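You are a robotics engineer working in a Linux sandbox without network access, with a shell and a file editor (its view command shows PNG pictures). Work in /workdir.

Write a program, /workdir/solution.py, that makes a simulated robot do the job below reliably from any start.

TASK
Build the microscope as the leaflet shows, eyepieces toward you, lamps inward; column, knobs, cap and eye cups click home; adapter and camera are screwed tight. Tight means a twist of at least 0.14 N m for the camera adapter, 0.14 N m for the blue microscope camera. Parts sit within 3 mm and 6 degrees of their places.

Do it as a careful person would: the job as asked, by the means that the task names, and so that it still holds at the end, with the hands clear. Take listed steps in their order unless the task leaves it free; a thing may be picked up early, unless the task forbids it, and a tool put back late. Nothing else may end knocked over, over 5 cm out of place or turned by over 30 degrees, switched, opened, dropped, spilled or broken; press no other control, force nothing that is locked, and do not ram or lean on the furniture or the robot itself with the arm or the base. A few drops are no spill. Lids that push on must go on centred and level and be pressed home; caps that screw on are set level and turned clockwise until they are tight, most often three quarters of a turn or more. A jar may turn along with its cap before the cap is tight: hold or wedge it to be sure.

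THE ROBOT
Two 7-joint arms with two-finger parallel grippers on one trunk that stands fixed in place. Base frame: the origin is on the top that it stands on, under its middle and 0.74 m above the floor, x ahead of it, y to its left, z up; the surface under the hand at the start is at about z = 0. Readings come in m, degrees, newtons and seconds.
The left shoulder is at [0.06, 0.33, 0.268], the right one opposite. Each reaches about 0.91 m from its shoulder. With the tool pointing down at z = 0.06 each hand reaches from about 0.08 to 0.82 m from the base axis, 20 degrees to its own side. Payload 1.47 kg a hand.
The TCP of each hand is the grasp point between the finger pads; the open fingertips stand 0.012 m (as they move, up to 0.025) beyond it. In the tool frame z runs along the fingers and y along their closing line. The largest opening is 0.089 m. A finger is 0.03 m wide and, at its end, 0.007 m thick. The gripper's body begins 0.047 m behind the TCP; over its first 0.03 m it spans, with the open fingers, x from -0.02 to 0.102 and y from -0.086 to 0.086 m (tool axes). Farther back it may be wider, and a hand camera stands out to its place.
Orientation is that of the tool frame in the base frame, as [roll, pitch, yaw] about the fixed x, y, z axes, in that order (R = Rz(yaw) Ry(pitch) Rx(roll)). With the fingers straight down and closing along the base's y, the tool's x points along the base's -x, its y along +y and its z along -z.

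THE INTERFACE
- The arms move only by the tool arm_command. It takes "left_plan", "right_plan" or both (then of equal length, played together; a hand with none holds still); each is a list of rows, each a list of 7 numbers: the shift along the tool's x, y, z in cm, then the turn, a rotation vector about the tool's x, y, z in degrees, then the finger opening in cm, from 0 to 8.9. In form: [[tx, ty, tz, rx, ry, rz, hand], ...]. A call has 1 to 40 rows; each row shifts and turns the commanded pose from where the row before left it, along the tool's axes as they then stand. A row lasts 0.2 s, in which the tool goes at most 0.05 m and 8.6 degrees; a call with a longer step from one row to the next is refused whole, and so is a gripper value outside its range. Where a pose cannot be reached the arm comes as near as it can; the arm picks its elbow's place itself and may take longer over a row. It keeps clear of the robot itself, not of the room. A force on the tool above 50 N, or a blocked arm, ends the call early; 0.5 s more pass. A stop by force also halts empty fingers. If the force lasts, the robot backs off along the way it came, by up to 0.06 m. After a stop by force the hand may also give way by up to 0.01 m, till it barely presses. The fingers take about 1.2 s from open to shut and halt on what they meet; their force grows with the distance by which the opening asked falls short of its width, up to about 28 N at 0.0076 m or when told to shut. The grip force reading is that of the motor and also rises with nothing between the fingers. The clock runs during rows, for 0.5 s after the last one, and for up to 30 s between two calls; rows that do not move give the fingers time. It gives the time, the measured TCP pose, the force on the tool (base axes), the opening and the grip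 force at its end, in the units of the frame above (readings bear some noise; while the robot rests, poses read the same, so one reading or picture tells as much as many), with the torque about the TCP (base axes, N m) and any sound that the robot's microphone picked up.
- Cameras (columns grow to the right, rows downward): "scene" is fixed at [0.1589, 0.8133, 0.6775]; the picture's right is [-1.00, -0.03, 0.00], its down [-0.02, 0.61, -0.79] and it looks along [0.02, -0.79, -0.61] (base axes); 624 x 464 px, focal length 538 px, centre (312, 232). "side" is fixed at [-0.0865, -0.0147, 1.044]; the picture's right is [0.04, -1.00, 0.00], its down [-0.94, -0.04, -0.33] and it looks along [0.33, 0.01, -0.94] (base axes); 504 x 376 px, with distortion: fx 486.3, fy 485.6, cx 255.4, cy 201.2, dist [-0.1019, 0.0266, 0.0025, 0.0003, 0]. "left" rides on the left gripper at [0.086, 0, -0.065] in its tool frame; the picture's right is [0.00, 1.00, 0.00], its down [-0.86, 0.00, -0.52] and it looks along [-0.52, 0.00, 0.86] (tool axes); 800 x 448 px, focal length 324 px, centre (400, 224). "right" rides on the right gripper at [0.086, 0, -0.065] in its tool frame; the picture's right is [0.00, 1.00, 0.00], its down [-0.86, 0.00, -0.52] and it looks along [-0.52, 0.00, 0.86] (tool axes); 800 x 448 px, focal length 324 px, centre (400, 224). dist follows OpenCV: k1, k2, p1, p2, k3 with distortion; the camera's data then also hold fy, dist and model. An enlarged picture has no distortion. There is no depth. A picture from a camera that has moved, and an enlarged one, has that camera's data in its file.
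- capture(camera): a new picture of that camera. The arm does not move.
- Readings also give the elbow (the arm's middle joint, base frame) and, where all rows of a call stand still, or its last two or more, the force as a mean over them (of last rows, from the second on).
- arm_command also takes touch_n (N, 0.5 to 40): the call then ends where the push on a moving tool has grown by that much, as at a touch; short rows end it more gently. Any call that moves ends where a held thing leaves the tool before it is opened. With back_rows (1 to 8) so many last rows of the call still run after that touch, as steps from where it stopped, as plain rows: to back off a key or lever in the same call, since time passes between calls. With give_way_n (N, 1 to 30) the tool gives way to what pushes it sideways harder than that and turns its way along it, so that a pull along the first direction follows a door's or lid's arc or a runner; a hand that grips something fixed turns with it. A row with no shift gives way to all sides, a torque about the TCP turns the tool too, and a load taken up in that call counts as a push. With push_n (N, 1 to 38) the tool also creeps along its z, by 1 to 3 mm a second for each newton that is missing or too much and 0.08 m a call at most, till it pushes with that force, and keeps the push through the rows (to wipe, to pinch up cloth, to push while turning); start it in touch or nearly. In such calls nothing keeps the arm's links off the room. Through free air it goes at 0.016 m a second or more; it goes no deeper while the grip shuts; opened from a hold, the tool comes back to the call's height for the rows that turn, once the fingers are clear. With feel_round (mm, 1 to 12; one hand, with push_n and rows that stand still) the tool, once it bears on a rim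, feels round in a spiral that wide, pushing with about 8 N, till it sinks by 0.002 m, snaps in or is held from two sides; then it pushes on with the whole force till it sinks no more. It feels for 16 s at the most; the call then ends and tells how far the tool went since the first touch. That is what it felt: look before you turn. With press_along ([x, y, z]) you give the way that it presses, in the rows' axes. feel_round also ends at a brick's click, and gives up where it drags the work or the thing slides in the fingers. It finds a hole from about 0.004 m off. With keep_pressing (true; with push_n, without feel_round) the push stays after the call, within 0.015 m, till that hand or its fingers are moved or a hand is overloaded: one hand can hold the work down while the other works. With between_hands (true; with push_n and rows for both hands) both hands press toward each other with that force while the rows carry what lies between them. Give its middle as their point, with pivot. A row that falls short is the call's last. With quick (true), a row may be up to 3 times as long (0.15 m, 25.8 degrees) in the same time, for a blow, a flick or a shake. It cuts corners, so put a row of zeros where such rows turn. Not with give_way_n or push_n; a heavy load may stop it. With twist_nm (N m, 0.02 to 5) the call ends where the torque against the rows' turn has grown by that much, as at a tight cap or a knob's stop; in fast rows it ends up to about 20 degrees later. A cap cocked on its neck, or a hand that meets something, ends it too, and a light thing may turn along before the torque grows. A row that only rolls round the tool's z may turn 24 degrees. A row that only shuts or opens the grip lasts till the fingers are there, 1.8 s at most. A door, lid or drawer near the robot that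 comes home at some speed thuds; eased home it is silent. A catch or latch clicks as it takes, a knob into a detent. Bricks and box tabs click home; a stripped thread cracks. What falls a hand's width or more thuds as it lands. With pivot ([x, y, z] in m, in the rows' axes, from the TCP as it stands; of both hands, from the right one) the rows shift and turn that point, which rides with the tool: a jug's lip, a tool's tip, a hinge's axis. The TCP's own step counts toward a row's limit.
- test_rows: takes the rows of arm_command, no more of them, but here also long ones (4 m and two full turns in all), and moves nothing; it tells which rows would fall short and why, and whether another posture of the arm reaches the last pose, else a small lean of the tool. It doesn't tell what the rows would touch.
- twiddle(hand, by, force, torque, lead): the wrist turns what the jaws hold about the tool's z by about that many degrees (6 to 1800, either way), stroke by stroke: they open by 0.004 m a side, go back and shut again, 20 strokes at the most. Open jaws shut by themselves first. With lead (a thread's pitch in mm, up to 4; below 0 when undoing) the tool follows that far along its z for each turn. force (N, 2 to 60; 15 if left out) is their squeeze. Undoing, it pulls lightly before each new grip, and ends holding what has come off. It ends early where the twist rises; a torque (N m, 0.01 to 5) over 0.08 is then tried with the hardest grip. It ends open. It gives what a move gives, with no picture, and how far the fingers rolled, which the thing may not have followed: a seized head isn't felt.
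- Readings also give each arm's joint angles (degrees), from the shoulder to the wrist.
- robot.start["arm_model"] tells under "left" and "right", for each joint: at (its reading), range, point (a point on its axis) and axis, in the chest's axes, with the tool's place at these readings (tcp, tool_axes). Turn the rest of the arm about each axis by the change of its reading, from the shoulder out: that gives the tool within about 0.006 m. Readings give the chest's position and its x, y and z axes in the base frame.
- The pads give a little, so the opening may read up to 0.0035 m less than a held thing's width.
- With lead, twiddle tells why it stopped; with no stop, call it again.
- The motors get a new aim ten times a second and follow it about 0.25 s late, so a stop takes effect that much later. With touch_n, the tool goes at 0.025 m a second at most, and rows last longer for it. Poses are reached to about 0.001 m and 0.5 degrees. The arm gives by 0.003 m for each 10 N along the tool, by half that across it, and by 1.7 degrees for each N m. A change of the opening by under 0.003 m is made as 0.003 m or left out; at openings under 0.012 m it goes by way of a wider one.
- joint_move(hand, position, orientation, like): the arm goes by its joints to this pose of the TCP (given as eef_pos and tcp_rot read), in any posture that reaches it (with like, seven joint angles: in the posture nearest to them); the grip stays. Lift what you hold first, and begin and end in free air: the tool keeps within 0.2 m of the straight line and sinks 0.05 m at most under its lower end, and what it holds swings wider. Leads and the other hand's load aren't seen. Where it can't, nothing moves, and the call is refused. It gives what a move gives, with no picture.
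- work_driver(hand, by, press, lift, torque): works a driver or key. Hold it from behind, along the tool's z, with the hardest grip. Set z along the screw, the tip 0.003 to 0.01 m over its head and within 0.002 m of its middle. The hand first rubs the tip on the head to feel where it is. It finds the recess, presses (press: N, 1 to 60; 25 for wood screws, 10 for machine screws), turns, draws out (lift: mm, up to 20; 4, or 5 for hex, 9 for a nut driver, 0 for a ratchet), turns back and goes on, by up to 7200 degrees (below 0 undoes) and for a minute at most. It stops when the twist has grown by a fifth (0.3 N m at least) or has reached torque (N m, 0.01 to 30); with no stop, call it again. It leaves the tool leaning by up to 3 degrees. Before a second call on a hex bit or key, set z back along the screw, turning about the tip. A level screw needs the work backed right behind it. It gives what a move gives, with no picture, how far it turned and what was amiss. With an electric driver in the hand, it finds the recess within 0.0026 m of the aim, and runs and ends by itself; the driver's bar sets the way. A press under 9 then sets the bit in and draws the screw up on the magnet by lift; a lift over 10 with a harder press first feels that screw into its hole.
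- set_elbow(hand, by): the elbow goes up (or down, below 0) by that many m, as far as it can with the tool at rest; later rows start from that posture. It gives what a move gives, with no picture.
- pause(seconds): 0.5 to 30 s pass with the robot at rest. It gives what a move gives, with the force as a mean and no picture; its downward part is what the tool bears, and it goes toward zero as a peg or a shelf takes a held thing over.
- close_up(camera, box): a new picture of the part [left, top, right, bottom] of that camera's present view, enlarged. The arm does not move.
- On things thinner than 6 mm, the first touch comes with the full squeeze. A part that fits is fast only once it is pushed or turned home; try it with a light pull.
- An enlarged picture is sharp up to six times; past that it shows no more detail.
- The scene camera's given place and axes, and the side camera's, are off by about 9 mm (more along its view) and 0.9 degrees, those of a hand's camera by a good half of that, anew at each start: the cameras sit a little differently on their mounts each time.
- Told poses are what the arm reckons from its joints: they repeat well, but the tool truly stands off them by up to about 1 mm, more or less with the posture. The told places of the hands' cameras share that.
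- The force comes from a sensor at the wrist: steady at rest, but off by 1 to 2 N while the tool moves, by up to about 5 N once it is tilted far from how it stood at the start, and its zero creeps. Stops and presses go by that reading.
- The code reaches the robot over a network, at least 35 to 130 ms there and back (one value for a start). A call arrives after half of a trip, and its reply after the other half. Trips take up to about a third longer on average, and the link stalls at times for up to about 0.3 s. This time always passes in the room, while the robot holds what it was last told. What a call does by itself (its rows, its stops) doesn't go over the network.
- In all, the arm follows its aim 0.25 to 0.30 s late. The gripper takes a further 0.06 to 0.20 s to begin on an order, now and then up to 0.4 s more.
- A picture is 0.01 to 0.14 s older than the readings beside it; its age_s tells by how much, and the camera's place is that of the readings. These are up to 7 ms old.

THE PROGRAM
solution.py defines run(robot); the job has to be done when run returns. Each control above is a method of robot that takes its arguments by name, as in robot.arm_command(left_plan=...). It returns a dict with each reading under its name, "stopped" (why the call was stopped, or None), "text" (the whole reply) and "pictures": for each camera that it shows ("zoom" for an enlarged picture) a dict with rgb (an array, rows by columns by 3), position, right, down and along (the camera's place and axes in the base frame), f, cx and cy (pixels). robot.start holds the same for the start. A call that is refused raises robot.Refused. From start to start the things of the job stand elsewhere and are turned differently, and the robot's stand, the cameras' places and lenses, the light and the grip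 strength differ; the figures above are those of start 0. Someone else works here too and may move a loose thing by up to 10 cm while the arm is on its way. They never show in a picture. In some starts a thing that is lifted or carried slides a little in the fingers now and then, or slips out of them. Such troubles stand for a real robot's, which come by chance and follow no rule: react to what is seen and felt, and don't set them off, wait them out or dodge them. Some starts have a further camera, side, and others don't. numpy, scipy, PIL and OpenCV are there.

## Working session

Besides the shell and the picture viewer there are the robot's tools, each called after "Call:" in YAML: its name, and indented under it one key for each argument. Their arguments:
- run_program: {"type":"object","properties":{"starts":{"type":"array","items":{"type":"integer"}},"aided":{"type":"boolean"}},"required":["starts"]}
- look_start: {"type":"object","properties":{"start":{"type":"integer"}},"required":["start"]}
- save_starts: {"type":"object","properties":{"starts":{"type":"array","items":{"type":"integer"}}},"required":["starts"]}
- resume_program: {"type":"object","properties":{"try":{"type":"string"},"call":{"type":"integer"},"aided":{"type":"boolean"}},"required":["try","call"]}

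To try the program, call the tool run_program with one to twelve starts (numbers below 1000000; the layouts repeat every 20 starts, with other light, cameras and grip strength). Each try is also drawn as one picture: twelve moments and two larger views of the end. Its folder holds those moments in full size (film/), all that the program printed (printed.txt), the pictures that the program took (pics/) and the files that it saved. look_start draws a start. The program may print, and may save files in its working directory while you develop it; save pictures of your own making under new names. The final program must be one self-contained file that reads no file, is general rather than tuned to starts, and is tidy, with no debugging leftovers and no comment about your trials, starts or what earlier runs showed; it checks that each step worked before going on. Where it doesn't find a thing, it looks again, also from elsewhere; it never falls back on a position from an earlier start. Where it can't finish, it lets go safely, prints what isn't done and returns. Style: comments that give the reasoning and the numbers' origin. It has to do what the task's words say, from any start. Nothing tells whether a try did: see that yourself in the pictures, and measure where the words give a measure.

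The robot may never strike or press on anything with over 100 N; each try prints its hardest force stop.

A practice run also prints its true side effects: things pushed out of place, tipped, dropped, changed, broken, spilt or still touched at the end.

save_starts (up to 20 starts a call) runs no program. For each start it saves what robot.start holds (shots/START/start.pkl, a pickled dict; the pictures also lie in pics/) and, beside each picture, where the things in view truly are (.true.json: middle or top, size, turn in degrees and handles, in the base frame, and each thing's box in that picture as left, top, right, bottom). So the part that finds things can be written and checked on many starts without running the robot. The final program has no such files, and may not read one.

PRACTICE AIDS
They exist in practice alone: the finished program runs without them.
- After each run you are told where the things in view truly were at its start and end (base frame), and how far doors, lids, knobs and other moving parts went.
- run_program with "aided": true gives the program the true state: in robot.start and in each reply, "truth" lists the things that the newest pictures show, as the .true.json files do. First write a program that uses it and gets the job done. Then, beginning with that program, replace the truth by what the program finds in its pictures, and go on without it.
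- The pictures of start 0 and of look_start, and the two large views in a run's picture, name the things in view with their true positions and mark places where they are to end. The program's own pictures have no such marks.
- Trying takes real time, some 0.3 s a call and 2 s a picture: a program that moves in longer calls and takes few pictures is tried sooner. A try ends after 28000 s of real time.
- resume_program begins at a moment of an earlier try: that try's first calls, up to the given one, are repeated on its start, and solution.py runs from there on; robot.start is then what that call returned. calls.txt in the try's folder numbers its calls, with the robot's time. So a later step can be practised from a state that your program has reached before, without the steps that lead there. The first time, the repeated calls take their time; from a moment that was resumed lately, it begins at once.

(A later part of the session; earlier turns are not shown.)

```bash
cd /workdir; cat src/p3*.py src/p4*.py
```

```text
# ----------------------------------------------------------------------------------------
# The kit. Sizes were measured from close-ups; how the parts go together is the leaflet's.
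# A part's frame has its origin under its axis, z up and x as the built microscope's,
# whose x runs from the stage to the column.
# ----------------------------------------------------------------------------------------

TRAY = 4.0   # the trays' thickness
X, Y, Z = facing_down(90), facing_down(), turn(x=90)   # tools that close along a part's three axes


class Grasp:
    """A way to take a part: the tool's pose in the part's frame, the width between the pads,
    and how much it is to be avoided."""

    def __init__(self, tool, width, cost):
        self.tool, self.width, self.cost = tool @ shift(z=-fingertip(width)), width, cost


def grasps(yaws, width, tips, pad_x=0, leans=(0,)):
    """The fingertips go down to the height `tips`, and stand pad_x toward the camera's side.
    A leaning finger is raised till its lower corner is where its tip would be."""
    return [Grasp(shift(z=tips + PAD * abs(np.sin(np.radians(tilt)))) @ facing_down(yaw) @ shift(pad_x) @ turn(y=tilt),
                  width, (tilt / 15) ** 2) for yaw in yaws for tilt in leans]


class Kind:
    def __init__(self, name, shapes, grasps=(), waists=(), repeat=360, spins=None, stand=0.0, holder=(), sunk=0,
                 way=(0, 0, 1), sags=0.0, squeezed=0, gentle=8, drops=0, slack=1.8,
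                 clicks_at=(), presses=()):
        self.name, self.model, self.grasps = name, Model(*shapes), grasps
        self.waists = waists                    # where it can be pinched from any slant: (closing, width, middle)
        self.repeat = repeat                    # it is the same again after this turn about z; 0 if round
        self.turns = [turn(z=angle) for angle in range(0, 360, repeat or 30)]
        self.spins = spins or self.turns        # the same, or turns about another axis
        self.stand = TRAY + stand               # its origin's height as it's laid out
        self.holder = Model(*holder) if holder else None
        self.sunk = sunk                        # how deep it stands in its holder
        self.way = np.array(way, float)         # the way out of its seat
        self.sags = sags                        # by how many degrees it hangs forward there
        self.squeezed = squeezed                # what the fingers are told to shut to
        self.gentle = gentle                    # the push, in N, with which it's slid into its seat
        self.drops = drops                      # it's lowered to so far short of home
        self.slack = slack                      # it may be let go, or clicked, so far short of that
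        self.clicks_at = clicks_at              # the pushes that are tried to click it
        self.presses = presses                  # how the fingertips can stand on it for that

    def rests(self, level, tilts=(0, 30, 55, 85, 120, 180), step=45):
        """The ways in which it may lie on a level after a fall, or lean on something there."""
        poses = [turn(y=tilt) @ turn(z=spin) @ shift(*-self.model.middle)
                 for tilt in tilts for spin in range(0, self.repeat if self.repeat and tilt % 180 else 1, step)]
        return [shift(z=level - apply(pose, self.model.skin(5))[:, 2].min()) @ pose for pose in poses]

    @functools.lru_cache
    def pinches(self, up):
        """The ways to take it from above, with the pads' middle or a corner, where `up` is that in its own axes."""
        tools = {}
        for (closing, width, middle), spin, side in itertools.product(self.waists, self.spins, (0, 180)):
            for tilt in range(0, 360, 15):
                tool = spin @ shift(*middle) @ closing @ turn(z=side) @ turn(y=tilt)
                if tool[:3, 2] @ up < -0.37 and abs(tool[:3, 1] @ up) < 0.2:   # it leans by 68 degrees at most
                    tools[tuple(tool.round(2).flat)] = tool, width
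        pinches = []
        for tool, width in tools.values():
            pads = fingers(width).skin(4)
            for aside, deep in ((0, 12), *itertools.product((0, 5, -5, 10, -10), (6, 3))):
                grasp = Grasp(tool @ shift(aside, 0, deep), width, 12 / deep - 1 + abs(aside) / 10)
                if self.model.distance(apply(grasp.tool, pads)).min() > -0.5:   # they meet nothing wider
                    pinches.append(grasp)
        return pinches


ANY_WAY = range(0, 360, 30)
LEANS = (0, 16, -16, 24, -24)

BASE = Kind("base", [
    Box((-90, 140), 170, (-24, 0), PALE, edges=False),
    Round(34, (0, 4), edges=False), Rim(34, 4), Rim(34, 0), Rim(29.3, 0), Rim(29.3, 2.8),
    Box(36.6, 46.6, (0, 26), DARK, at=shift(113)),
    *[Box(24.5, 18.5, (0, 18), DARK, at=shift(-6, y)) for y in (68, -68)],
    *[Round(7, (0, 10), SHINY, at=shift(38, y)) for y in (34, -34)]], stand=20)

PLATE = Kind("stage plate", [Round(29, (0, 9.3), DARK)],
             grasps(ANY_WAY, 58, 5) + grasps(ANY_WAY, 58, 4.5, 11, (12, 22)) + grasps(ANY_WAY, 58, 4.5, -11, (-12, -22)),
             [(Y, 58, (0, 0, 5))], repeat=0, slack=2.8)

CLIP = Kind("stage clip", [
    Round(3, (0, 9), SHINY), Round(6.5, (9, 24.8), SHINY), Box((-30, -5), 7, (9.6, 10.6), SHINY)],
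    grasps(ANY_WAY, 13, 12.5, leans=LEANS), [(facing_down(yaw), 13, (0, 0, 20)) for yaw in range(0, 180, 15)],
    stand=2, holder=[Round(8, (-2, 9))], sunk=9)

COLUMN = Kind("column", [Box(20, 30, (0, 176.4), SHINY), Rim((17.3, 27), 178)], grasps((0, 180), 30, 138),
              [(Y, 30, (0, 0, 140)), (X, 20, (0, 0, 140))], repeat=180, holder=[Box(34, 44, (0, 26))], sunk=26,
              slack=3.5, clicks_at=(20, 27), presses=grasps(ANY_WAY, 0, 178))

SPACER = Kind("height spacer", [Box(34, 44, (0, 42), DARK), Rim((20.3, 30.3), 42, 1.2)],
              grasps((0, 180), 44, 20, 19, (-26, -30)) + grasps((90, 270), 34, 18, 23, (-26.5, -29, -32)),
              [(Y, 44, (0, 0, 24)), (X, 34, (0, 0, 24)), (Z, 42, (0, 0, 21))], repeat=180)

ARM = Kind("focus arm", [
    Box(38, 54, (0, 44), PALE), Rim((20.3, 30.3), 44, 1.2), Box((-42, -15), 54, (0, 44), PALE, edges=False),
    Box((-86, -38), 30.2, (21.5, 42.3), PALE, corner=3.5, soft=3.5),
    Round(32, (22, 42), PALE, bore=24, at=shift(-113)), Rim(24.1, 42, 1.5, shift(-113)),
    *[Rim(3.4, 0, at=shift(-30, y, 22) @ turn(x=90)) for y in (27, -27)]],
    grasps([180], 54, 22, 35), [(Y, 54, (-28, 0, 30)), (Z, 44, (-28, 0, 22))], sags=0.8)

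CAP = Kind("column cap", [Box(27.3, 37.2, (0, 13.2), DARK)],
           grasps((0, 180), 38, 2.5) + grasps((90, 270), 28, 2.5),
           [(Y, 38, (0, 0, 8)), (X, 28, (0, 0, 8)), (Z, 13, (0, 0, 6.6))],
           repeat=180, slack=4.5, clicks_at=(18, 25, 32), presses=grasps(ANY_WAY, 0, 13.7))

# A knob's origin is the middle of its inner face, and its pin points along -x.
KNOB = Kind("focus knob", [Round(16.7, (0, 17.8), DARK, at=turn(y=90)), Round(2.9, (-10, 0), SHINY, at=turn(y=90))],
            grasps([0], 34, -6, PAD + 1.5), [(Y, 34, (9, 0, 0))], spins=[turn(x=angle) for angle in ANY_WAY],
            stand=17, holder=[Box((-3, 21), 34, (-17, -11))], sunk=10, way=(1, 0, 0), gentle=5, slack=3)

# A lamp shines along -x.
LAMP_HEAD = shift(1.8, 0, 77.2) @ turn(y=55)
LAMP = Kind("spot lamp", [
    Box(12, 18, (0, 35.2), DARK), Round(3.8, (35.2, 68), DARK),
    Round(10, (-26, -6), DARK, at=LAMP_HEAD), Round((10, 6), (-6, 0), DARK, at=LAMP_HEAD)],
    grasps([0], 20, 52, -6), [(Y, 20, (-11, 0, 68)), (X, 12, (0, 0, 31))],
    holder=[Box(20.5, 26.6, (0, 20))], sunk=20)

# Its collar is low, so the fingertips reach 6 mm past it, and it slides that far into its ring when it's let go.
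OBJECTIVE = Kind("objective lens", [Round(23.6, (0, 40), DARK), Round(29, (40, 52), DARK), Rim(20.2, 52, 1.5)],
                 grasps(ANY_WAY, 58, 34), [(Y, 58, (0, 0, 46)), (Z, 52, (0, 0, 26))], repeat=0, gentle=5, drops=7)

TUBES = {side: shift(-50, y, 91.7) @ turn(y=-35) for side, y in (("left", 31), ("right", -31))}   # their mouths
PORT = shift(22, 0, 84)
HEAD = Kind("microscope head", [
    Round(20, (0, 22), DARK), Box((-26.2, 40), 56, (22, 74.2), PALE, corner=11.7, soft=3.2),
    Round(12.8, (-10, 0), DARK, at=PORT), Round(9, (0, 5), SHINY, at=PORT),
    *[shape for at in TUBES.values() for shape in (
        Round(15.4, (-22, 0), DARK, at=at), Rim(11.8, 0, 1.5, at), Round(17, (-47.5, -22), PALE, at=at))]],
    grasps([0], 56, 40, 17), [(Y, 56, (18, 0, 48)), (X, 66, (7, 0, 34))],
    stand=2, holder=[Round(30, (-2, 22))], sunk=22, gentle=6)

ADAPTER = Kind("camera adapter", [Round(15, (0, 25.8), SHINY), Round(9, (25.8, 31.1), GOLD)],
               grasps(ANY_WAY, 30, 6), [(Y, 30, (0, 0, 15)), (Z, 31, (0, 0, 15.5))], repeat=0)

CAMERA = Kind("microscope camera", [
    Round(15.7, (0, 8.1), SHINY), Box(41.4, 41.4, (8.1, 41.5), BLUE, corner=4.7, soft=1.8)],
    grasps((0, 90, 180, 270), 42, 16), [(Y, 42, (0, 0, 25)), (Z, 42, (0, 0, 21))], repeat=90)

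EYEPIECE = Kind("eyepiece", [
    Round(11.6, (0, 21), SHINY), Round(15, (21, 41.8), DARK), Round(12, (41.8, 48), DARK, bore=9),
    Rim(11, 49), Rim(9, 49)],
    grasps(ANY_WAY, 30, 24), [(Y, 30, (0, 0, 35)), (Z, 49, (0, 0, 24))],
    repeat=0, stand=1, holder=[Round(17, (-1, 21))], sunk=22, gentle=5)

CUP = Kind("eye cup", [
    Round(16, (0, 9), DARK, bore=12.5), Round(18, (9, 18), DARK, bore=16), Rim(16.4, 18), Rim(12.6, 14.5)],
    grasps(ANY_WAY, 36, 3, leans=LEANS), [(Y, 36, (0, 0, 12))], repeat=0,
    squeezed=33, gentle=3, slack=3, clicks_at=(13, 19), presses=grasps(ANY_WAY, 27, 18))

# In the order of the search: what is large or plain to tell comes first, and masks its place.
KIT = [BASE, ARM, HEAD, OBJECTIVE, PLATE, COLUMN, CAMERA, SPACER, CAP, ADAPTER,
       LAMP, LAMP, EYEPIECE, EYEPIECE, CUP, CUP, KNOB, KNOB, CLIP, CLIP]

# ----------------------------------------------------------------------------------------
# The arms.
# ----------------------------------------------------------------------------------------

MAST = shift(-10, 0, 100) @ turn(y=-12)   # it rises from a post between the arms


class Kinematics:
    """One arm's chain, from the robot's own arm model. It serves to choose postures: left to
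    itself the arm lets its elbow drift outward, and nothing keeps that off the walls."""

    def __init__(self, model, chest):
        self.zero = np.array(model["at"], float)
        self.range = np.array(model["range"], float)
        self.points = apply(chest, 1000 * np.array(model["point"]))
        axes = np.array(model["axis"], float) @ chest[:3, :3].T
        self.axes = axes / norm(axes)[:, None]
        tool = shift(*(1000 * np.array(model["tcp"])))
        tool[:3, :3] = Rotation.from_matrix(np.array(model["tool_axes"]).T).as_matrix()
        self.tool = chest @ tool
        self.shoulder = self.points[0]
        self.side = np.sign(self.shoulder[1])
        self.neighbour = np.full((1, 3), np.inf)   # the other arm's bones, as it is parked

    def forward(self, joints):
        """The tool's pose, and a point and the direction of each joint's axis."""
        pose, points, axes = np.eye(4), [], []
        for point, axis, angle in zip(self.points, self.axes, joints - self.zero):
            points.append(apply(pose, point))
            axes.append(pose[:3, :3] @ axis)
            step = turn(*(axis * angle))
            step[:3, 3] = point - step[:3, :3] @ point
            pose = pose @ step
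        return pose @ self.tool, np.array(points), np.array(axes)

    def solve(self, goal, seed):
        """Joint angles for this pose, with the upper arm's roll kept as in seed; or None."""
        joints, free = np.array(seed, float), [0, 1, 3, 4, 5, 6]
        for _ in range(40):
            pose, points, axes = self.forward(joints)
            # A radian counts like 200 mm, about the hand's length.
            error = np.r_[goal[:3, 3] - pose[:3, 3], 200 * np.radians(untwist(goal @ inv(pose))[3:])]
            if norm(error) < 0.2:
                joints = np.where(self.range[:, 0] < -170, wrap(joints), joints)
                inside = (joints > self.range[:, 0] + 1) & (joints < self.range[:, 1] - 1)
                return joints if inside.all() else None
            rates = np.vstack([np.cross(axes, pose[:3, 3] - points).T, 200 * axes.T])[:, free]
            step = np.degrees(np.linalg.solve(rates.T @ rates + 25 * np.eye(6), rates.T @ error))
            joints[free] += step * min(1, 25 / np.abs(step).max())
        return None

    def bones(self, joints):
        """Points along the middle of the arm, from its foot to the hand's palm."""
        pose, points, _ = self.forward(joints)
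        corners = [self.shoulder * (1, 1, 0), *points[[1, 3, 5, 6]], apply(pose, (0, 0, -60))]
        return np.vstack([np.linspace(a, b, 8) for a, b in zip(corners, corners[1:])])

    def stroke(self, joints):
        """How far the last joint can still turn the tool clockwise."""
        return self.range[6, 1] - joints[6] * np.sign(self.axes[6] @ self.tool[:3, 2])

    def overreach(self, joints):
        """How far the arm goes beyond the room that it has: toward the mast between the arms, or
        toward the wall close by on the right. The forearm sticks out 100 mm along the elbow's axis."""
        _, points, axes = self.forward(joints)
        to_mast = 125 - norm(apply(inv(MAST), self.bones(joints))[:, :2]).min()
        to_wall = self.shoulder[1] - points[3, 1] + 100 * (abs(axes[3, 1]) - 1)
        return max(to_mast, to_wall if self.side < 0 else to_mast)

    def strain(self, joints):
        """How ill a posture suits: joints near their ends, or links (some 130 mm thick) near
        the other arm or the room."""
        room = np.minimum(joints - self.range[:, 0], self.range[:, 1] - joints)
        too_near = [220 - norm(self.bones(joints)[:, None] - self.neighbour).min(),
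                    200 - norm(self.forward(joints)[1][3, :2]), 3 * (self.overreach(joints) + 5)]
        return (4 * np.sum(np.clip(1 - room / 25, 0, None) ** 2) + np.sum((np.clip(too_near, 0, None) / 15) ** 2)
                + (joints[2] / 60) ** 2)

    def posture(self, goals):
        """The best posture that reaches all of these poses one after the other:
        (its strain, the joint angles at each), or None."""
        reach = goals[0][:2, 3] - self.shoulder[:2]
        bearing = np.degrees(np.arctan2(reach[1], reach[0])) * self.axes[0, 2]
        best = None
        for roll in (0, -20, 20, -40, 40):
            joints = np.array([bearing - roll, -10, roll, 130, 0, 55, 0.0])
            pose, _, axes = self.forward(joints)
            joints[6] = wrap(heading(goals[0]) - heading(pose)) * np.sign(axes[6, 2])
            found = []
            for goal in goals:
                joints = self.solve(goal, joints)
                if joints is None or joints[5] < 5:   # the wrist stays bent the usual way
                    break
                found.append(joints)
            else:
                if np.abs(np.diff(found + found[-1:], axis=0)).max() < 90:
                    strain = max(self.strain(joints) for joints in found)
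                    if best is None or strain < best[0]:
                        best = strain, found
        return best


class Link:
    """The robot, its latest readings, and all that it has heard."""

    def __init__(self, robot):
        self.robot, self.readings, self.sounds = robot, dict(robot.start), []

    def call(self, control, **arguments):
        try:
            reply = getattr(self.robot, control)(**arguments)
        except self.robot.Refused as refusal:
            raise Failure(f"{control} was refused: {refusal}") from None
        self.readings.update(reply)
        self.sounds += re.findall("snap|pop|thud", str(reply.get("heard")))
        return reply


class Hand:
    def __init__(self, link, name):
        self.link, self.name = link, name
        chest = shift(*(1000 * np.array(link.readings["chest position"])))
        chest[:3, :3] = np.array(link.readings["chest axes"]).T
        self.chain = Kinematics(link.readings["arm_model"][name], chest)
        picture = link.readings["pictures"][name]
        self.focal, self.half = picture["f"], np.array([picture["cx"], picture["cy"]])
        self.opening = WIDE_OPEN     # what the fingers were last told
        self.mount = MOUNT           # its camera in the tool frame, till that is measured
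        self.offsets = [np.zeros(3)]   # by how much its readings stood off its camera's
        self.part, self.hold = None, None   # what it holds, and that part's pose in the tool frame
        self.slipped = False         # whether that part may be gone
        self.steadying = False       # whether it has hold of the column
        self.idle = None             # the force that it read before it took hold there
        self.way_out = []            # the poses that lead back out of a narrow place
        self.white = None            # the table's colour in its camera

    def reading(self, key):
        return np.array(self.link.readings[f"{self.name}_{key}"], float)

    @property
    def pose(self):
        pose = shift(*(1000 * self.reading("eef_pos") - np.median(self.offsets[-9:], axis=0)))
        pose[:3, :3] = Rotation.from_euler("xyz", self.reading("tcp_rot"), degrees=True).as_matrix()
        return pose

    @property
    def width(self):
        return 1000 * float(self.reading("gripper_width"))

    @property
    def joints(self):
        return self.reading("joint angles")

    @property
    def force(self):
        return self.reading("contact_force")

    def rows(self, steps):
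        return [[*map(float, np.r_[step[:3] / 10, step[3:]]), self.opening / 10] for step in np.array(steps, float)]

    def outcome(self, reply):
        """Why a move was stopped, if it was."""
        stopped = reply["stopped"]
        if self.part and stopped and "left the tool" in stopped:
            self.slipped = True
            raise Failure("it slipped in the fingers")
        return stopped

    def send(self, steps, **options):
        """Plays steps (six numbers each, in the tool's axes). Gives why they were stopped, if they were."""
        rows = self.rows(steps)
        for first in range(0, len(rows), 40):
            stopped = self.outcome(self.link.call("arm_command", **{f"{self.name}_plan": rows[first:first + 40]}, **options))
            if stopped:
                return stopped
        return None

    def nudge(self, way, lengths, **options):
        """Goes along a way given in the base frame, by rows of these lengths."""
        along = self.pose[:3, :3].T @ way
        return self.send([np.r_[along * length, 0, 0, 0] for length in [*lengths, 0, 0]], **options)

    def rest(self, rows=3, **options):
        return self.send(np.zeros((rows, 6)), **options)

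    def move(self, *goals, stride=30.0, **options):
        """Goes along straight lines through these poses. The steps count from the measured
        pose, so the arm's steady lag behind its aim drops out."""
        steps, pose = [], self.pose
        for goal in goals:
            way = untwist(inv(pose) @ goal)
            count = int(max(norm(way[:3]) / stride, norm(way[3:5]) / 6, norm(way[3:]) / 8)) + 1
            along = [pose @ twist(way * i / count) for i in range(count + 1)]
            steps += [untwist(inv(a) @ b) for a, b in zip(along, along[1:])]
            pose = goal
        return self.send(steps + [np.zeros(6)] * 2, **options)

    def reach(self, *goals, **options):
        """A move through free air that has to arrive."""
        stopped = self.move(*goals, **options)
        if stopped and "left the tool" in stopped:   # so it's told, too, of empty fingers that come off rubber
            stopped = self.move(goals[-1], **options)
        miss = untwist(inv(goals[-1]) @ self.pose)
        if stopped or norm(miss[:3]) > 8 or norm(miss[3:]) > 4:
            raise Failure(f"the {self.name} hand fell {norm(miss[:3]):.0f} mm short")

    def creep(self, goal, way, calls=5):
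        """Comes along a way to a pose close by. The joints stick a little, so a move ends up to
        1 mm off; each of these calls takes up most of what the last one has missed."""
        for left in range(calls, 0, -1):
            miss = goal[:3, 3] - self.pose[:3, 3]
            ahead = miss @ way * way
            if self.nudge(ahead / left + 0.7 * (miss - ahead), [0.5, 0.5], touch_n=4):
                return

    def bear(self, load, idle, give):
        """Leans on something that it has hold of with this force, where that gives by so many mm a newton."""
        for _ in range(8):
            missing = load - (idle - self.force)
            if norm(missing) < 0.3 / give + 0.3:   # the joints stick, and then slip by about 0.5 mm
                return
            self.nudge(missing / norm(missing), [min(1.5, 0.8 * give * norm(missing))])

    def withdraw(self):
        """Goes back out into free air; warily while it holds something, which may have stuck."""
        if self.steadying:
            self.bear(np.zeros(3), self.idle, 0.22)
            self.grip(self.width + 20)
            self.steadying = False
        while self.way_out:
            self.reach(self.way_out[0], **({"stride": 4, "touch_n": 15} if self.part else {}))
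            del self.way_out[0]

    def swing(self, goal, joints):
        """Goes to a pose by the joints. Gives False if the robot refuses that."""
        angles = Rotation.from_matrix(goal[:3, :3]).as_euler("xyz", degrees=True)
        try:
            reply = self.link.call("joint_move", hand=self.name, position=(goal[:3, 3] / 1000).tolist(),
                                   orientation=angles.tolist(), like=joints.tolist())
        except Failure:
            return False
        if self.outcome(reply):
            raise Failure(f"the {self.name} arm was stopped on its way ({reply['stopped']})")
        return True

    def grip(self, opening):
        self.opening = float(np.clip(opening, 0, WIDE_OPEN))
        return self.rest(1)

    def look(self, points=None):
        """A picture; where points are given, one enlarged to the part that holds them."""
        if points is None:
            picture = self.link.call("capture", camera=self.name)["pictures"][self.name]
        else:
            seen = apply(inv(self.pose @ self.mount), points)
            pixels = np.clip(seen[:, :2] / np.maximum(seen[:, 2:], 1) * self.focal, -self.half, self.half)
            low, high = pixels.min(0), pixels.max(0)
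            half = self.half * np.clip(((high - low) / self.half).max() / 2 + 0.05, 1 / 6, 1)   # sharp up to 6 times
            middle = self.half + np.clip((low + high) / 2, half - self.half, self.half - half)
            box = [int(round(side)) for side in (*(middle - half), *(middle + half))]
            picture = self.link.call("close_up", camera=self.name, box=box)["pictures"]["zoom"]
        shot = Shot(picture, self)
        if points is None:
            self.white = shot.brightest()
        shot.white = self.white
        self.offsets.append(1000 * self.reading("eef_pos") - shot.tool[:3, 3])
        return shot
```

```bash
cd /workdir; cat src/p7*.py src/p6*.py
```

```text
# ----------------------------------------------------------------------------------------
# The bench: what stands where, as far as it has been seen, and moves that keep clear of it.
# ----------------------------------------------------------------------------------------

TABLE = (Model(Box(1400, 2000, (-50, 0))), np.eye(4))
POST = (Model(Box((-120, 80), 110, (0, 120)), Round(25, (0, 700), at=MAST)), np.eye(4))
ARM_FOOT = Model(Round(75, (0, 330)))
UNSEEN = (Model(Box((150, 440), 1400, (0, 190))), np.eye(4))   # no part stands higher than the column
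LEAFLET = Model(Box((0, 100), 1400, (0, 300), at=turn(y=30)))  # it leans back, 200 mm behind the stage

# High and to the side, where an idle hand leaves the whole bench to the other one.
PARKED = {"left": shift(300, 620, 350) @ facing_down(50), "right": shift(430, -360, 400) @ facing_down(0)}
# Shots straight down from over these spots cover what both hands can reach, each place twice.
SWEEP = np.array([(340, 400), (270, 310), (340, 220), (270, 120), (330, 0), (270, -90), (340, -180), (270, -270)])


def spots_round(pose):
    return np.clip(pose[:2, 3] + np.array([(40, -70), (-40, 0), (40, 70)]), (230, -300), (400, 450))


SURE = 0.4   # a thing is there if this share of its edges is met; chance meets about a quarter


class Thing:
    def __init__(self, kind):
        self.kind = kind
        self.pose = None      # None while it's lost or in a hand
        self.last = None      # where it was lost
        self.laid = None      # where it was laid out
        self.source = None    # where it is to be put back, if it can't be fitted
        self.seat = None      # the seat that it has been left in, well or badly
        self.parent = None    # what it has been built on
        self.turned = None    # how it is to be turned in its seat
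        self.chances = 0      # how often it may yet miss that, before it's put back

    @property
    def up(self):
        """The way by which a hand comes to it and leaves it."""
        return self.pose[:3, 2] if self.seat else UP

    @property
    def fallen(self):
        return not self.seat and (lean(self.pose) > 10 or abs(self.pose[2, 3] - self.kind.stand) > 10)

    @property
    def grasps(self):
        return self.kind.pinches(tuple(self.pose[2, :3].round(2))) if self.fallen else self.kind.grasps

    def lose(self, last):
        self.pose, self.seat, self.last = None, None, last


class Bench:
    def __init__(self, robot):
        self.link = Link(robot)
        self.hands = [Hand(self.link, name) for name in PARKED]
        self.things = [Thing(kind) for kind in KIT]
        self.base = self.things[0]
        self.fixtures = [UNSEEN, POST] + [(ARM_FOOT, shift(*hand.chain.shoulder[:2])) for hand in self.hands]
        for hand in self.hands:
            other = self.other(hand)
            hand.chain.neighbour = other.chain.bones(other.chain.posture([PARKED[other.name]])[1][0])

    def other(self, hand):
        return self.hands[hand is self.hands[0]]

    def bodies(self, but=None):
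        return self.fixtures + [(thing.kind.model, thing.pose) for thing in self.things
                                if thing.pose is not None and thing is not but]

    def place(self, thing, pose):
        """Notes where a thing is now. What is built on it has gone along."""
        for child in self.things:
            if child.parent is thing:
                self.place(child, pose @ inv(thing.pose) @ child.pose)
        thing.pose = pose

    # --- Moving about ---

    def bulk(self, hand):
        """Points all over the hand and what it holds, in the tool frame."""
        load = [apply(hand.hold, hand.part.kind.model.skin(10))] if hand.part else []
        return np.vstack([fingers(hand.width).skin(12), palm(hand.width).skin(20), *load])

    def obstacles(self, hand):
        other = self.other(hand)
        return self.bodies() + [TABLE, (palm(other.width), other.pose), (fingers(other.width), other.pose)]

    def room_at(self, hand, pose, beside=()):
        return clearance(apply(pose, self.bulk(hand)), [*self.obstacles(hand), *beside], 40)

    def routes(self, hand, goal, joints, margin):
        """Yields free ways to a pose, the shortest first: (how far to rise, swings, how far to sink).
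        A swing goes by the joints, so it's followed here in steps of 4 degrees."""
        chain, other, bulk, start = hand.chain, self.other(hand), self.bulk(hand), hand.pose
        bodies, bones = self.obstacles(hand), other.chain.bones(other.joints)
        apart = min(140 + margin, *[norm(chain.bones(end)[:, None] - bones).min() - 10 for end in (hand.joints, joints)])
        beyond = max(3, chain.overreach(hand.joints) + 1)

        def free(first, last):
            ends = [chain.forward(angles)[0][:3, 3] for angles in (first, last)]
            for share in np.linspace(0, 1, int(np.abs(last - first).max() / 4) + 3):
                angles = first + share * (last - first)
                pose = chain.forward(angles)[0]
                # The robot refuses a swing that strays 200 mm from the straight line or sinks 50 mm.
                if (norm(pose[:3, 3] - ends[0] - share * (ends[1] - ends[0])) > 160
                        or pose[2, 3] < min(ends[0][2], ends[1][2]) - 35
                        or norm(chain.bones(angles)[:, None] - bones).min() < apart or chain.overreach(angles) > beyond
                        or clearance(apply(pose, bulk), bodies, margin) < margin):
                    return False
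            return True

        def stops_over(pose, seed):
            stops = {rise: chain.solve(shift(z=rise) @ pose, seed) for rise in range(0, 360, 40)}
            return {rise: angles for rise, angles in stops.items() if angles is not None and free(angles, angles)}

        def effort(route):
            rise, bow, sink = route
            return rise + sink + 40 * (rise > 0) + 40 * (sink > 0) + (80 + sum(bow) if bow else 0)

        firsts, lasts = stops_over(start, hand.joints), stops_over(goal, joints)
        bows = (None, (0, 0), (0, 80), (100, 40), (0, 160))   # a stop halfway, so far ahead and up
        for rise, bow, sink in sorted(itertools.product(firsts, bows, lasts), key=effort):
            swings = [(shift(z=sink) @ goal, lasts[sink])]
            if bow:
                halfway = (firsts[rise] + lasts[sink]) / 2
                pose = chain.forward(halfway)[0]
                pose[:3, 3] = (start[:3, 3] + goal[:3, 3]) / 2 + (bow[0], 0, 0)
                pose[2, 3] = max(start[2, 3] + rise, goal[2, 3] + sink) + bow[1]
                swings.insert(0, (pose, chain.solve(pose, halfway)))
            stops = [firsts[rise]] + [angles for _, angles in swings]
            if stops[1] is not None and all(map(free, stops, stops[1:])):
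                yield rise, swings, sink

    def travel(self, hand, goal, *onward):
        """Takes the hand to a pose, in a posture from which it can go on through the onward ones."""
        hand.withdraw()
        posture = hand.chain.posture([goal, *onward])
        if posture is None:
            raise Failure(f"the {hand.name} hand can't reach there")
        # The robot may refuse a route that looks free here. Then a longer one is tried, or a narrower.
        for margin, passed in ((22, 0), (22, 2), (22, 5), (8, 0), (8, 3)):
            for rise, swings, sink in itertools.islice(self.routes(hand, goal, posture[1][0], margin), passed, passed + 1):
                if rise:
                    hand.reach(shift(z=rise) @ hand.pose)
                if all(hand.swing(*swing) for swing in swings):
                    if sink:
                        hand.reach(goal)
                    return
        raise Failure(f"no free way for the {hand.name} hand")

    def park(self, hand):
        if norm(hand.pose[:3, 3] - PARKED[hand.name][:3, 3]) > 10:
            self.travel(hand, PARKED[hand.name])

    # --- Finding things ---

    def sweep(self, spots, area=None):
        """Shots straight down over these spots, from as low as the hand can pass there.
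        They are wide, or else enlarged to the points of an area."""
        shots = []
        for x, y in spots:
            holding = [hand for hand in self.hands if hand.part]
            hand = holding[0] if holding else self.hands[int(y < 60)]
            hand.withdraw()
            self.park(self.other(hand))
            if not holding and hand.opening < WIDE_OPEN:   # shut fingers hide the middle of the picture
                hand.grip(WIDE_OPEN)
            for height, yaw in itertools.product((380, 440, 500), (90, 45, 0, -45)):
                pose = shift(x, y, height) @ facing_down(yaw * hand.chain.side - 90) @ inv(MOUNT)
                posture = hand.chain.posture([pose])
                if posture and posture[0] < 5 and self.room_at(hand, pose) > 30:
                    self.travel(hand, pose)
                    shots.append(hand.look(area))
                    break
        return shots

    def calibrate(self, hand):
        """Measures where the hand's camera sits, from three sides of the stage."""
        self.park(self.other(hand))
        of_base, of_fingers = [], []
        for turned, opening in ((-110, 20), (0, 50), (110, WIDE_OPEN)):
            hand.grip(opening)
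            self.travel(hand, shift(*apply(self.base.pose, (30, 0, 225))) @ facing_down(turned - 50 * hand.chain.side))
            of_base.append(hand.look(apply(self.base.pose, BASE.model.skin(20) * 0.7)))
            of_fingers.append(hand.look(apply(hand.pose, finger_edges(opening).outline(np.zeros(3), 5)[0] * 1.2)))
        hand.mount, met = fine_mount(of_fingers, of_base, self.base.pose)
        if met < 0.6:
            raise Failure(f"the {hand.name} hand's camera couldn't be checked against its fingers")

    def survey(self):
        """Finds the base, checks both cameras on it, and then finds the whole kit."""
        for offset in (0, 40):
            shots = self.sweep(SWEEP + offset)
            for hand in self.hands:
                hand.mount = rough_mount([shot for shot in shots if shot.hand is hand])
            found = Overview(shots).find(BASE, [])
            if found:
                break
        else:
            raise Failure("the microscope's base isn't to be seen")
        self.base.pose = found[0]
        self.fixtures.append((LEAFLET, shift(self.base.pose[0, 3] + 200)))
        for hand in self.hands[::-1]:
            self.calibrate(hand)
        self.fixtures = [body for body in self.fixtures if body is not UNSEEN]
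        self.measure(self.base, shots, self.base.pose, (3, 3, 1, 0.01, 0.01, 2))
        self.spot(self.things, shots)
        self.search(self.things, [SWEEP + 40, SWEEP - 40])
        for thing in self.things:
            thing.laid = thing.pose
            if thing.kind.holder:
                self.fixtures.append((thing.kind.holder, thing.pose))

    def spot(self, things, shots, levels=()):
        """Looks in these shots for those of the things that are lost: standing, or fallen on these levels."""
        lost = [thing for thing in things if thing.pose is None]
        view = Overview(shots) if shots else None
        for kind, alike in itertools.groupby(lost if view else (), lambda thing: thing.kind):
            alike = list(alike)
            others = [body for body in self.bodies() if body[0] is not kind.holder]
            for thing, pose in zip(alike, view.find(kind, others, len(alike), levels)):
                thing.pose = pose

    def search(self, things, rounds, levels=()):
        """Looks from one set of spots after the other, till none of these things is lost."""
        for spots in rounds:
            if any(thing.pose is None for thing in things):
                self.spot(things, self.sweep(spots), levels)
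        lost = [thing.kind.name for thing in things if thing.pose is None]
        if lost:
            raise DeadEnd(f"not to be seen: {', '.join(lost)}")

    def look_round(self, thing, pose):
        """Looks closely at where a thing may have got to from this pose. Gives whether it's there."""
        near_base = norm(pose[:2, 3] - apply(self.base.pose, BASE.model.middle)[:2]) < 200
        shots = self.sweep(spots_round(pose), points_round((*pose[:2, 3], 0), 130))
        self.spot([thing], shots, [TRAY, BASE.stand] if near_base else [TRAY])
        return thing.pose is not None

    def find_again(self, thing):
        """Searches for a thing that isn't where it was: nearby first, and then everywhere."""
        if not self.look_round(thing, thing.last):
            self.search([thing], [SWEEP, SWEEP + 40], [TRAY, BASE.stand])
            seen, thing.pose = thing.pose, None
            if not self.look_round(thing, seen):   # a wide picture hardly tells which way up it lies
                thing.pose = seen

    def in_view(self, thing, view):
        """The points on a thing's edges, 1.5 mm apart, that show in a view."""
        return apply(thing.pose, view.outline(thing.kind.model, inv(view.camera) @ thing.pose, self.bodies(thing))[0])

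    def measure(self, thing, shots, frame, spread):
        """Measures a thing anew, near where it was. Gives False if it should show there and doesn't."""
        if sum(len(self.in_view(thing, shot)) for shot in shots) < 25:
            return True
        # One fit draws it in from some 3 mm or 5 degrees off. Clips and head turn freely in their seats.
        guesses = [np.eye(4), *[shift(*offset) for offset in ((5, 0), (-5, 0), (0, 5), (0, -5))]]
        if thing.kind in (CLIP, HEAD):
            guesses += [thing.pose @ turn(z=angle) @ inv(thing.pose) for angle in (10, -10, 20, -20, 30, -30)]
        best, to_beat = None, SURE
        for guess in guesses:
            pose, met = refine(thing.kind.model, guess @ thing.pose, shots, guess @ frame, spread, self.bodies(thing))
            if met > to_beat:
                best, to_beat = pose, met + 0.05
            if to_beat > 0.9:
                break
        if best is not None:
            self.place(thing, best)
        return best is not None

    def viewpoint(self, hand, thing, pose, spot, beside):
        """This pose, or one beside it if the fingers or their load hide the thing's edges round this spot."""
        options = []
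        for offset in ((0, 0, 0), (0, 50, 0), (0, -50, 0), (-50, 0, 0), (0, 80, 0), (0, -80, 0)):
            tool = shift(*(pose[:3, :3] @ offset)[:2]) @ pose
            posture = hand.chain.posture([tool, pose])
            if not any(offset) or posture and posture[0] < 8 and self.room_at(hand, tool, beside) > 15:
                options.append((np.sum(norm(self.in_view(thing, View(hand, tool)) - spot) < 60), tool))
        most = max(count for count, _ in options)
        return next(tool for count, tool in options if count >= 0.75 * most)


def finger_edges(opening):
    """Each finger's outline as the camera sees it: its back, its tip, and its pad's end and far side."""
    tip, pad = fingertip(opening), opening / 2
    strokes = [((15.55, pad + 7.05, tip - 3), (15.55, pad + 7.05, tip - 16)),
               ((14.95, pad + 2, tip - 0.6), (14.95, pad + 6, tip - 0.6)),
               ((-12, pad, tip), (12, pad, tip)),
               ((-15.25, pad, tip - 5), (-15.25, pad, tip - 32))]
    return Model(*[Stroke(*np.multiply(ends, (1, side, 1))) for ends in strokes for side in (1, -1)])


def finger_views(shots, mount):
    return [(shot, finger_edges(shot.width), lambda numbers: inv(mount @ twist(numbers[:6])), ()) for shot in shots]


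def rough_mount(shots):
    """Where the camera truly sits in the tool frame, by the fingers in these shots. It may be
    a centimetre off its told place, so the fit starts from many guesses."""
    guesses = [MOUNT @ shift(*offset) for offset in itertools.product((-5, 0, 5), (-5, 0, 5), (-8, 0, 8))]
    fits = [(guess, *fit(finger_views(shots, guess), (5, 5, 8, 0.2, 0.2, 0.2), (5, 3, 2, 1, 1))) for guess in guesses]
    guess, numbers, _ = max(fits, key=lambda found: found[2])
    return guess @ twist(numbers)


def fine_mount(finger_shots, base_shots, base):
    """The same more closely: the fingers tell the camera's place, and the base, seen from all
    round, tells which way it looks. Gives the share of the edges that were met as well."""
    mount = rough_mount(finger_shots)
    base_views = [(shot, BASE.model, lambda numbers, tool=shot.tool:
                   inv(tool @ mount @ twist(numbers[:6])) @ base @ twist(numbers[6:]), ()) for shot in base_shots]
    numbers, met = fit(finger_views(finger_shots, mount) + base_views,
                       (2, 2, 2, 1, 1, 1, 5, 5, 2, 0.2, 0.2, 2), (4, 3, 2, 1, 0.5, 0.5))
    return mount @ twist(numbers[:6]), met


class Overview:
    """Several wide shots laid over each other as level slices through the room. An edge stands
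    out only in the slice at its true height, which tells tall things from flat ones and from print."""
    CELL, BORDER = 1.5, 115   # the border, in cells, is as wide as the largest thing reaches

    def __init__(self, shots):
        self.shots, self.slices = shots, {}
        eyes = np.array([shot.camera[:2, 3] for shot in shots])
        self.low = eyes.min(0) - 200   # what lies farther from under the camera is seen too slanted
        self.size = tuple(int(side / self.CELL) for side in np.ptp(eyes, axis=0) + 400)
        self.clear = [shot.clear() for shot in shots]

    def slice(self, z, tone=None):
        """How much of a tone there is at height z, or else the edges there. Each is a vector at
        twice its angle, so that either side may be the darker one, and of length 1 if it's clear."""
        if (z, tone) not in self.slices:
            total, count = 0, 0.3
            grid = shift(*self.low, z) @ np.diag([self.CELL, self.CELL, 1, 1])
            for shot, clear in zip(self.shots, self.clear):
                lens = np.c_[shot.focal * np.eye(3, 2), np.r_[shot.centre, 1]]
                warp = lens @ (inv(shot.camera) @ grid)[:3, [0, 1, 3]]
                image, seen = (cv2.warpPerspective(layer.astype(np.float32), warp, self.size,
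                                                   flags=cv2.INTER_LINEAR | cv2.WARP_INVERSE_MAP)
                               for layer in (shot.image if tone is None else shot.tones[tone], clear))
                seen = cv2.erode(seen, np.ones((5, 5)))
                if tone is None:
                    dx, dy = (cv2.Sobel(image, -1, *order, scale=1 / 8) for order in ((1, 0), (0, 1)))
                    image = np.array([(dy * dy - dx * dx).sum(2), -2 * (dx * dy).sum(2)])
                    image /= (dx * dx + dy * dy).sum(2) + 0.05 ** 2
                total, count = total + image * seen, count + seen
            self.slices[z, tone] = np.pad((total / count).reshape(-1, *self.size[::-1]), [(0, 0)] + [(self.BORDER,) * 2] * 2)
        return self.slices[z, tone]

    def guesses(self, model, rest, repeat):
        """Yields (score, the share of its top that has the right tone, pose) for a thing that
        rests like this on the level, the likeliest first."""
        above = apply(inv(rest), (0, 0, 1e4))
        edges, ways = model.outline(above, 2.0)
        edges, ways = apply(rest, edges), ways @ rest[:3, :3].T
        edges = [(point, way) for point, way in zip(edges, ways) if abs(way[2]) < 0.9]
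        edges, faces = edges[::len(edges) // 120 + 1], []
        for shape in model.solids:
            points = apply(shape.at, shape.skin(3))
            points = points[~model.hides(above, points + 1.5 * above / norm(above), -1)]
            if shape.tone is not None:   # small shapes get more than their share: they tell the way round
                faces += [(point, shape.tone) for point in apply(rest, points[::int(len(points) ** 0.5) + 1])]
        reach = max(norm(point[:2]) for point, _ in edges)
        count = int(np.ceil(repeat / min(np.degrees(5 / reach), 15))) or 1   # its rim moves 5 mm at most
        best, turns, toned = np.zeros((3, *self.size[::-1]), np.float32)
        for yaw in np.arange(count) * repeat / count:
            spin, (shape, colour) = turn(z=yaw), np.zeros((2, *best.shape), np.float32)

            def add(total, point, tone, weights):
                x, y = np.round(apply(spin, point)[:2] / self.CELL).astype(int) + self.BORDER
                # Slices lie 8 mm apart: then shots from 130 mm apart agree within a cell.
                for layer, weight in zip(self.slice(8 * round(point[2] / 8), tone), weights):
                    cv2.scaleAdd(layer[y:y + self.size[1], x:x + self.size[0]], weight, total, total)

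            for point, way in edges:
                angle = 2 * (np.arctan2(way[1], way[0]) + np.radians(yaw))
                add(shape, point, None, np.array([np.cos(angle), np.sin(angle)]) / len(edges))
            for point, tone in faces:
                add(colour, point, tone, [1 / len(faces)])
            better = shape * colour > best
            best[better], turns[better], toned[better] = (shape * colour)[better], yaw, colour[better]
        peaks = np.argwhere((best == cv2.dilate(best, np.ones((9, 9)))) & (best > 0.05))
        for row, column in peaks[np.argsort(-best[tuple(peaks.T)])]:
            place = self.low + self.CELL * np.array([column, row])
            yield best[row, column], toned[row, column], shift(*place) @ turn(z=turns[row, column]) @ rest

    def matches(self, kind, others, count, levels):
        """Yields (the share of edges met, that of the right tone, pose) for where a thing may stand,
        or may have fallen on one of these levels."""
        model, skin = kind.model, kind.model.skin(5)

        def likeliest(rest, number):
            guesses = self.guesses(model, rest, kind.repeat if abs(rest[2, 2]) > 0.999 else 360)
            return list(itertools.islice((g for g in guesses if clearance(apply(g[2], skin), others) > -4), number))

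        def refined(pose, *more):
            return refine(model, pose, self.shots, shift(*apply(pose, model.middle)), *more)

        for _, toned, pose in likeliest(shift(z=kind.stand), 6 + 2 * count):
            hiding = others + [(kind.holder, pose)] if kind.holder else others
            pose, met = refined(pose, (3, 3, 1.5, 0.01, 0.01, 5), hiding, (4, 2, 1.5))
            pose[2, 3] = kind.stand   # its height is known better than it's seen from so far
            yield met, toned, pose
        fallen = [guess for level in levels for rest in kind.rests(level) for guess in likeliest(rest, 2)]
        for _, toned, pose in sorted(fallen, key=lambda guess: -guess[0])[:25]:
            pose, met = refined(pose, (4, 4, 4, 12, 12, 12), others, (6, 4, 3, 2, 1.5, 1))
            if apply(pose, skin)[:, 2].min() > -3:
                yield 0.9 * met, toned, pose   # with six numbers free, a fit meets more by chance

    def find(self, kind, others, count=1, levels=()):
        """The poses of up to so many things of this kind, apart from the others.
        True matches score 0.5 or more, and chance ones stay under 0.4."""
        skin, found = kind.model.skin(5), []
        for met, toned, pose in sorted(self.matches(kind, others, count, levels), key=lambda m: -m[0] * min(m[1], 0.8)):
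            apart = clearance(apply(pose, skin), [(kind.model, other) for other in found]) > -2
            if apart and met * min(toned / 0.6, 1) > 0.42:
                found.append(pose)
        return found[:count]
```

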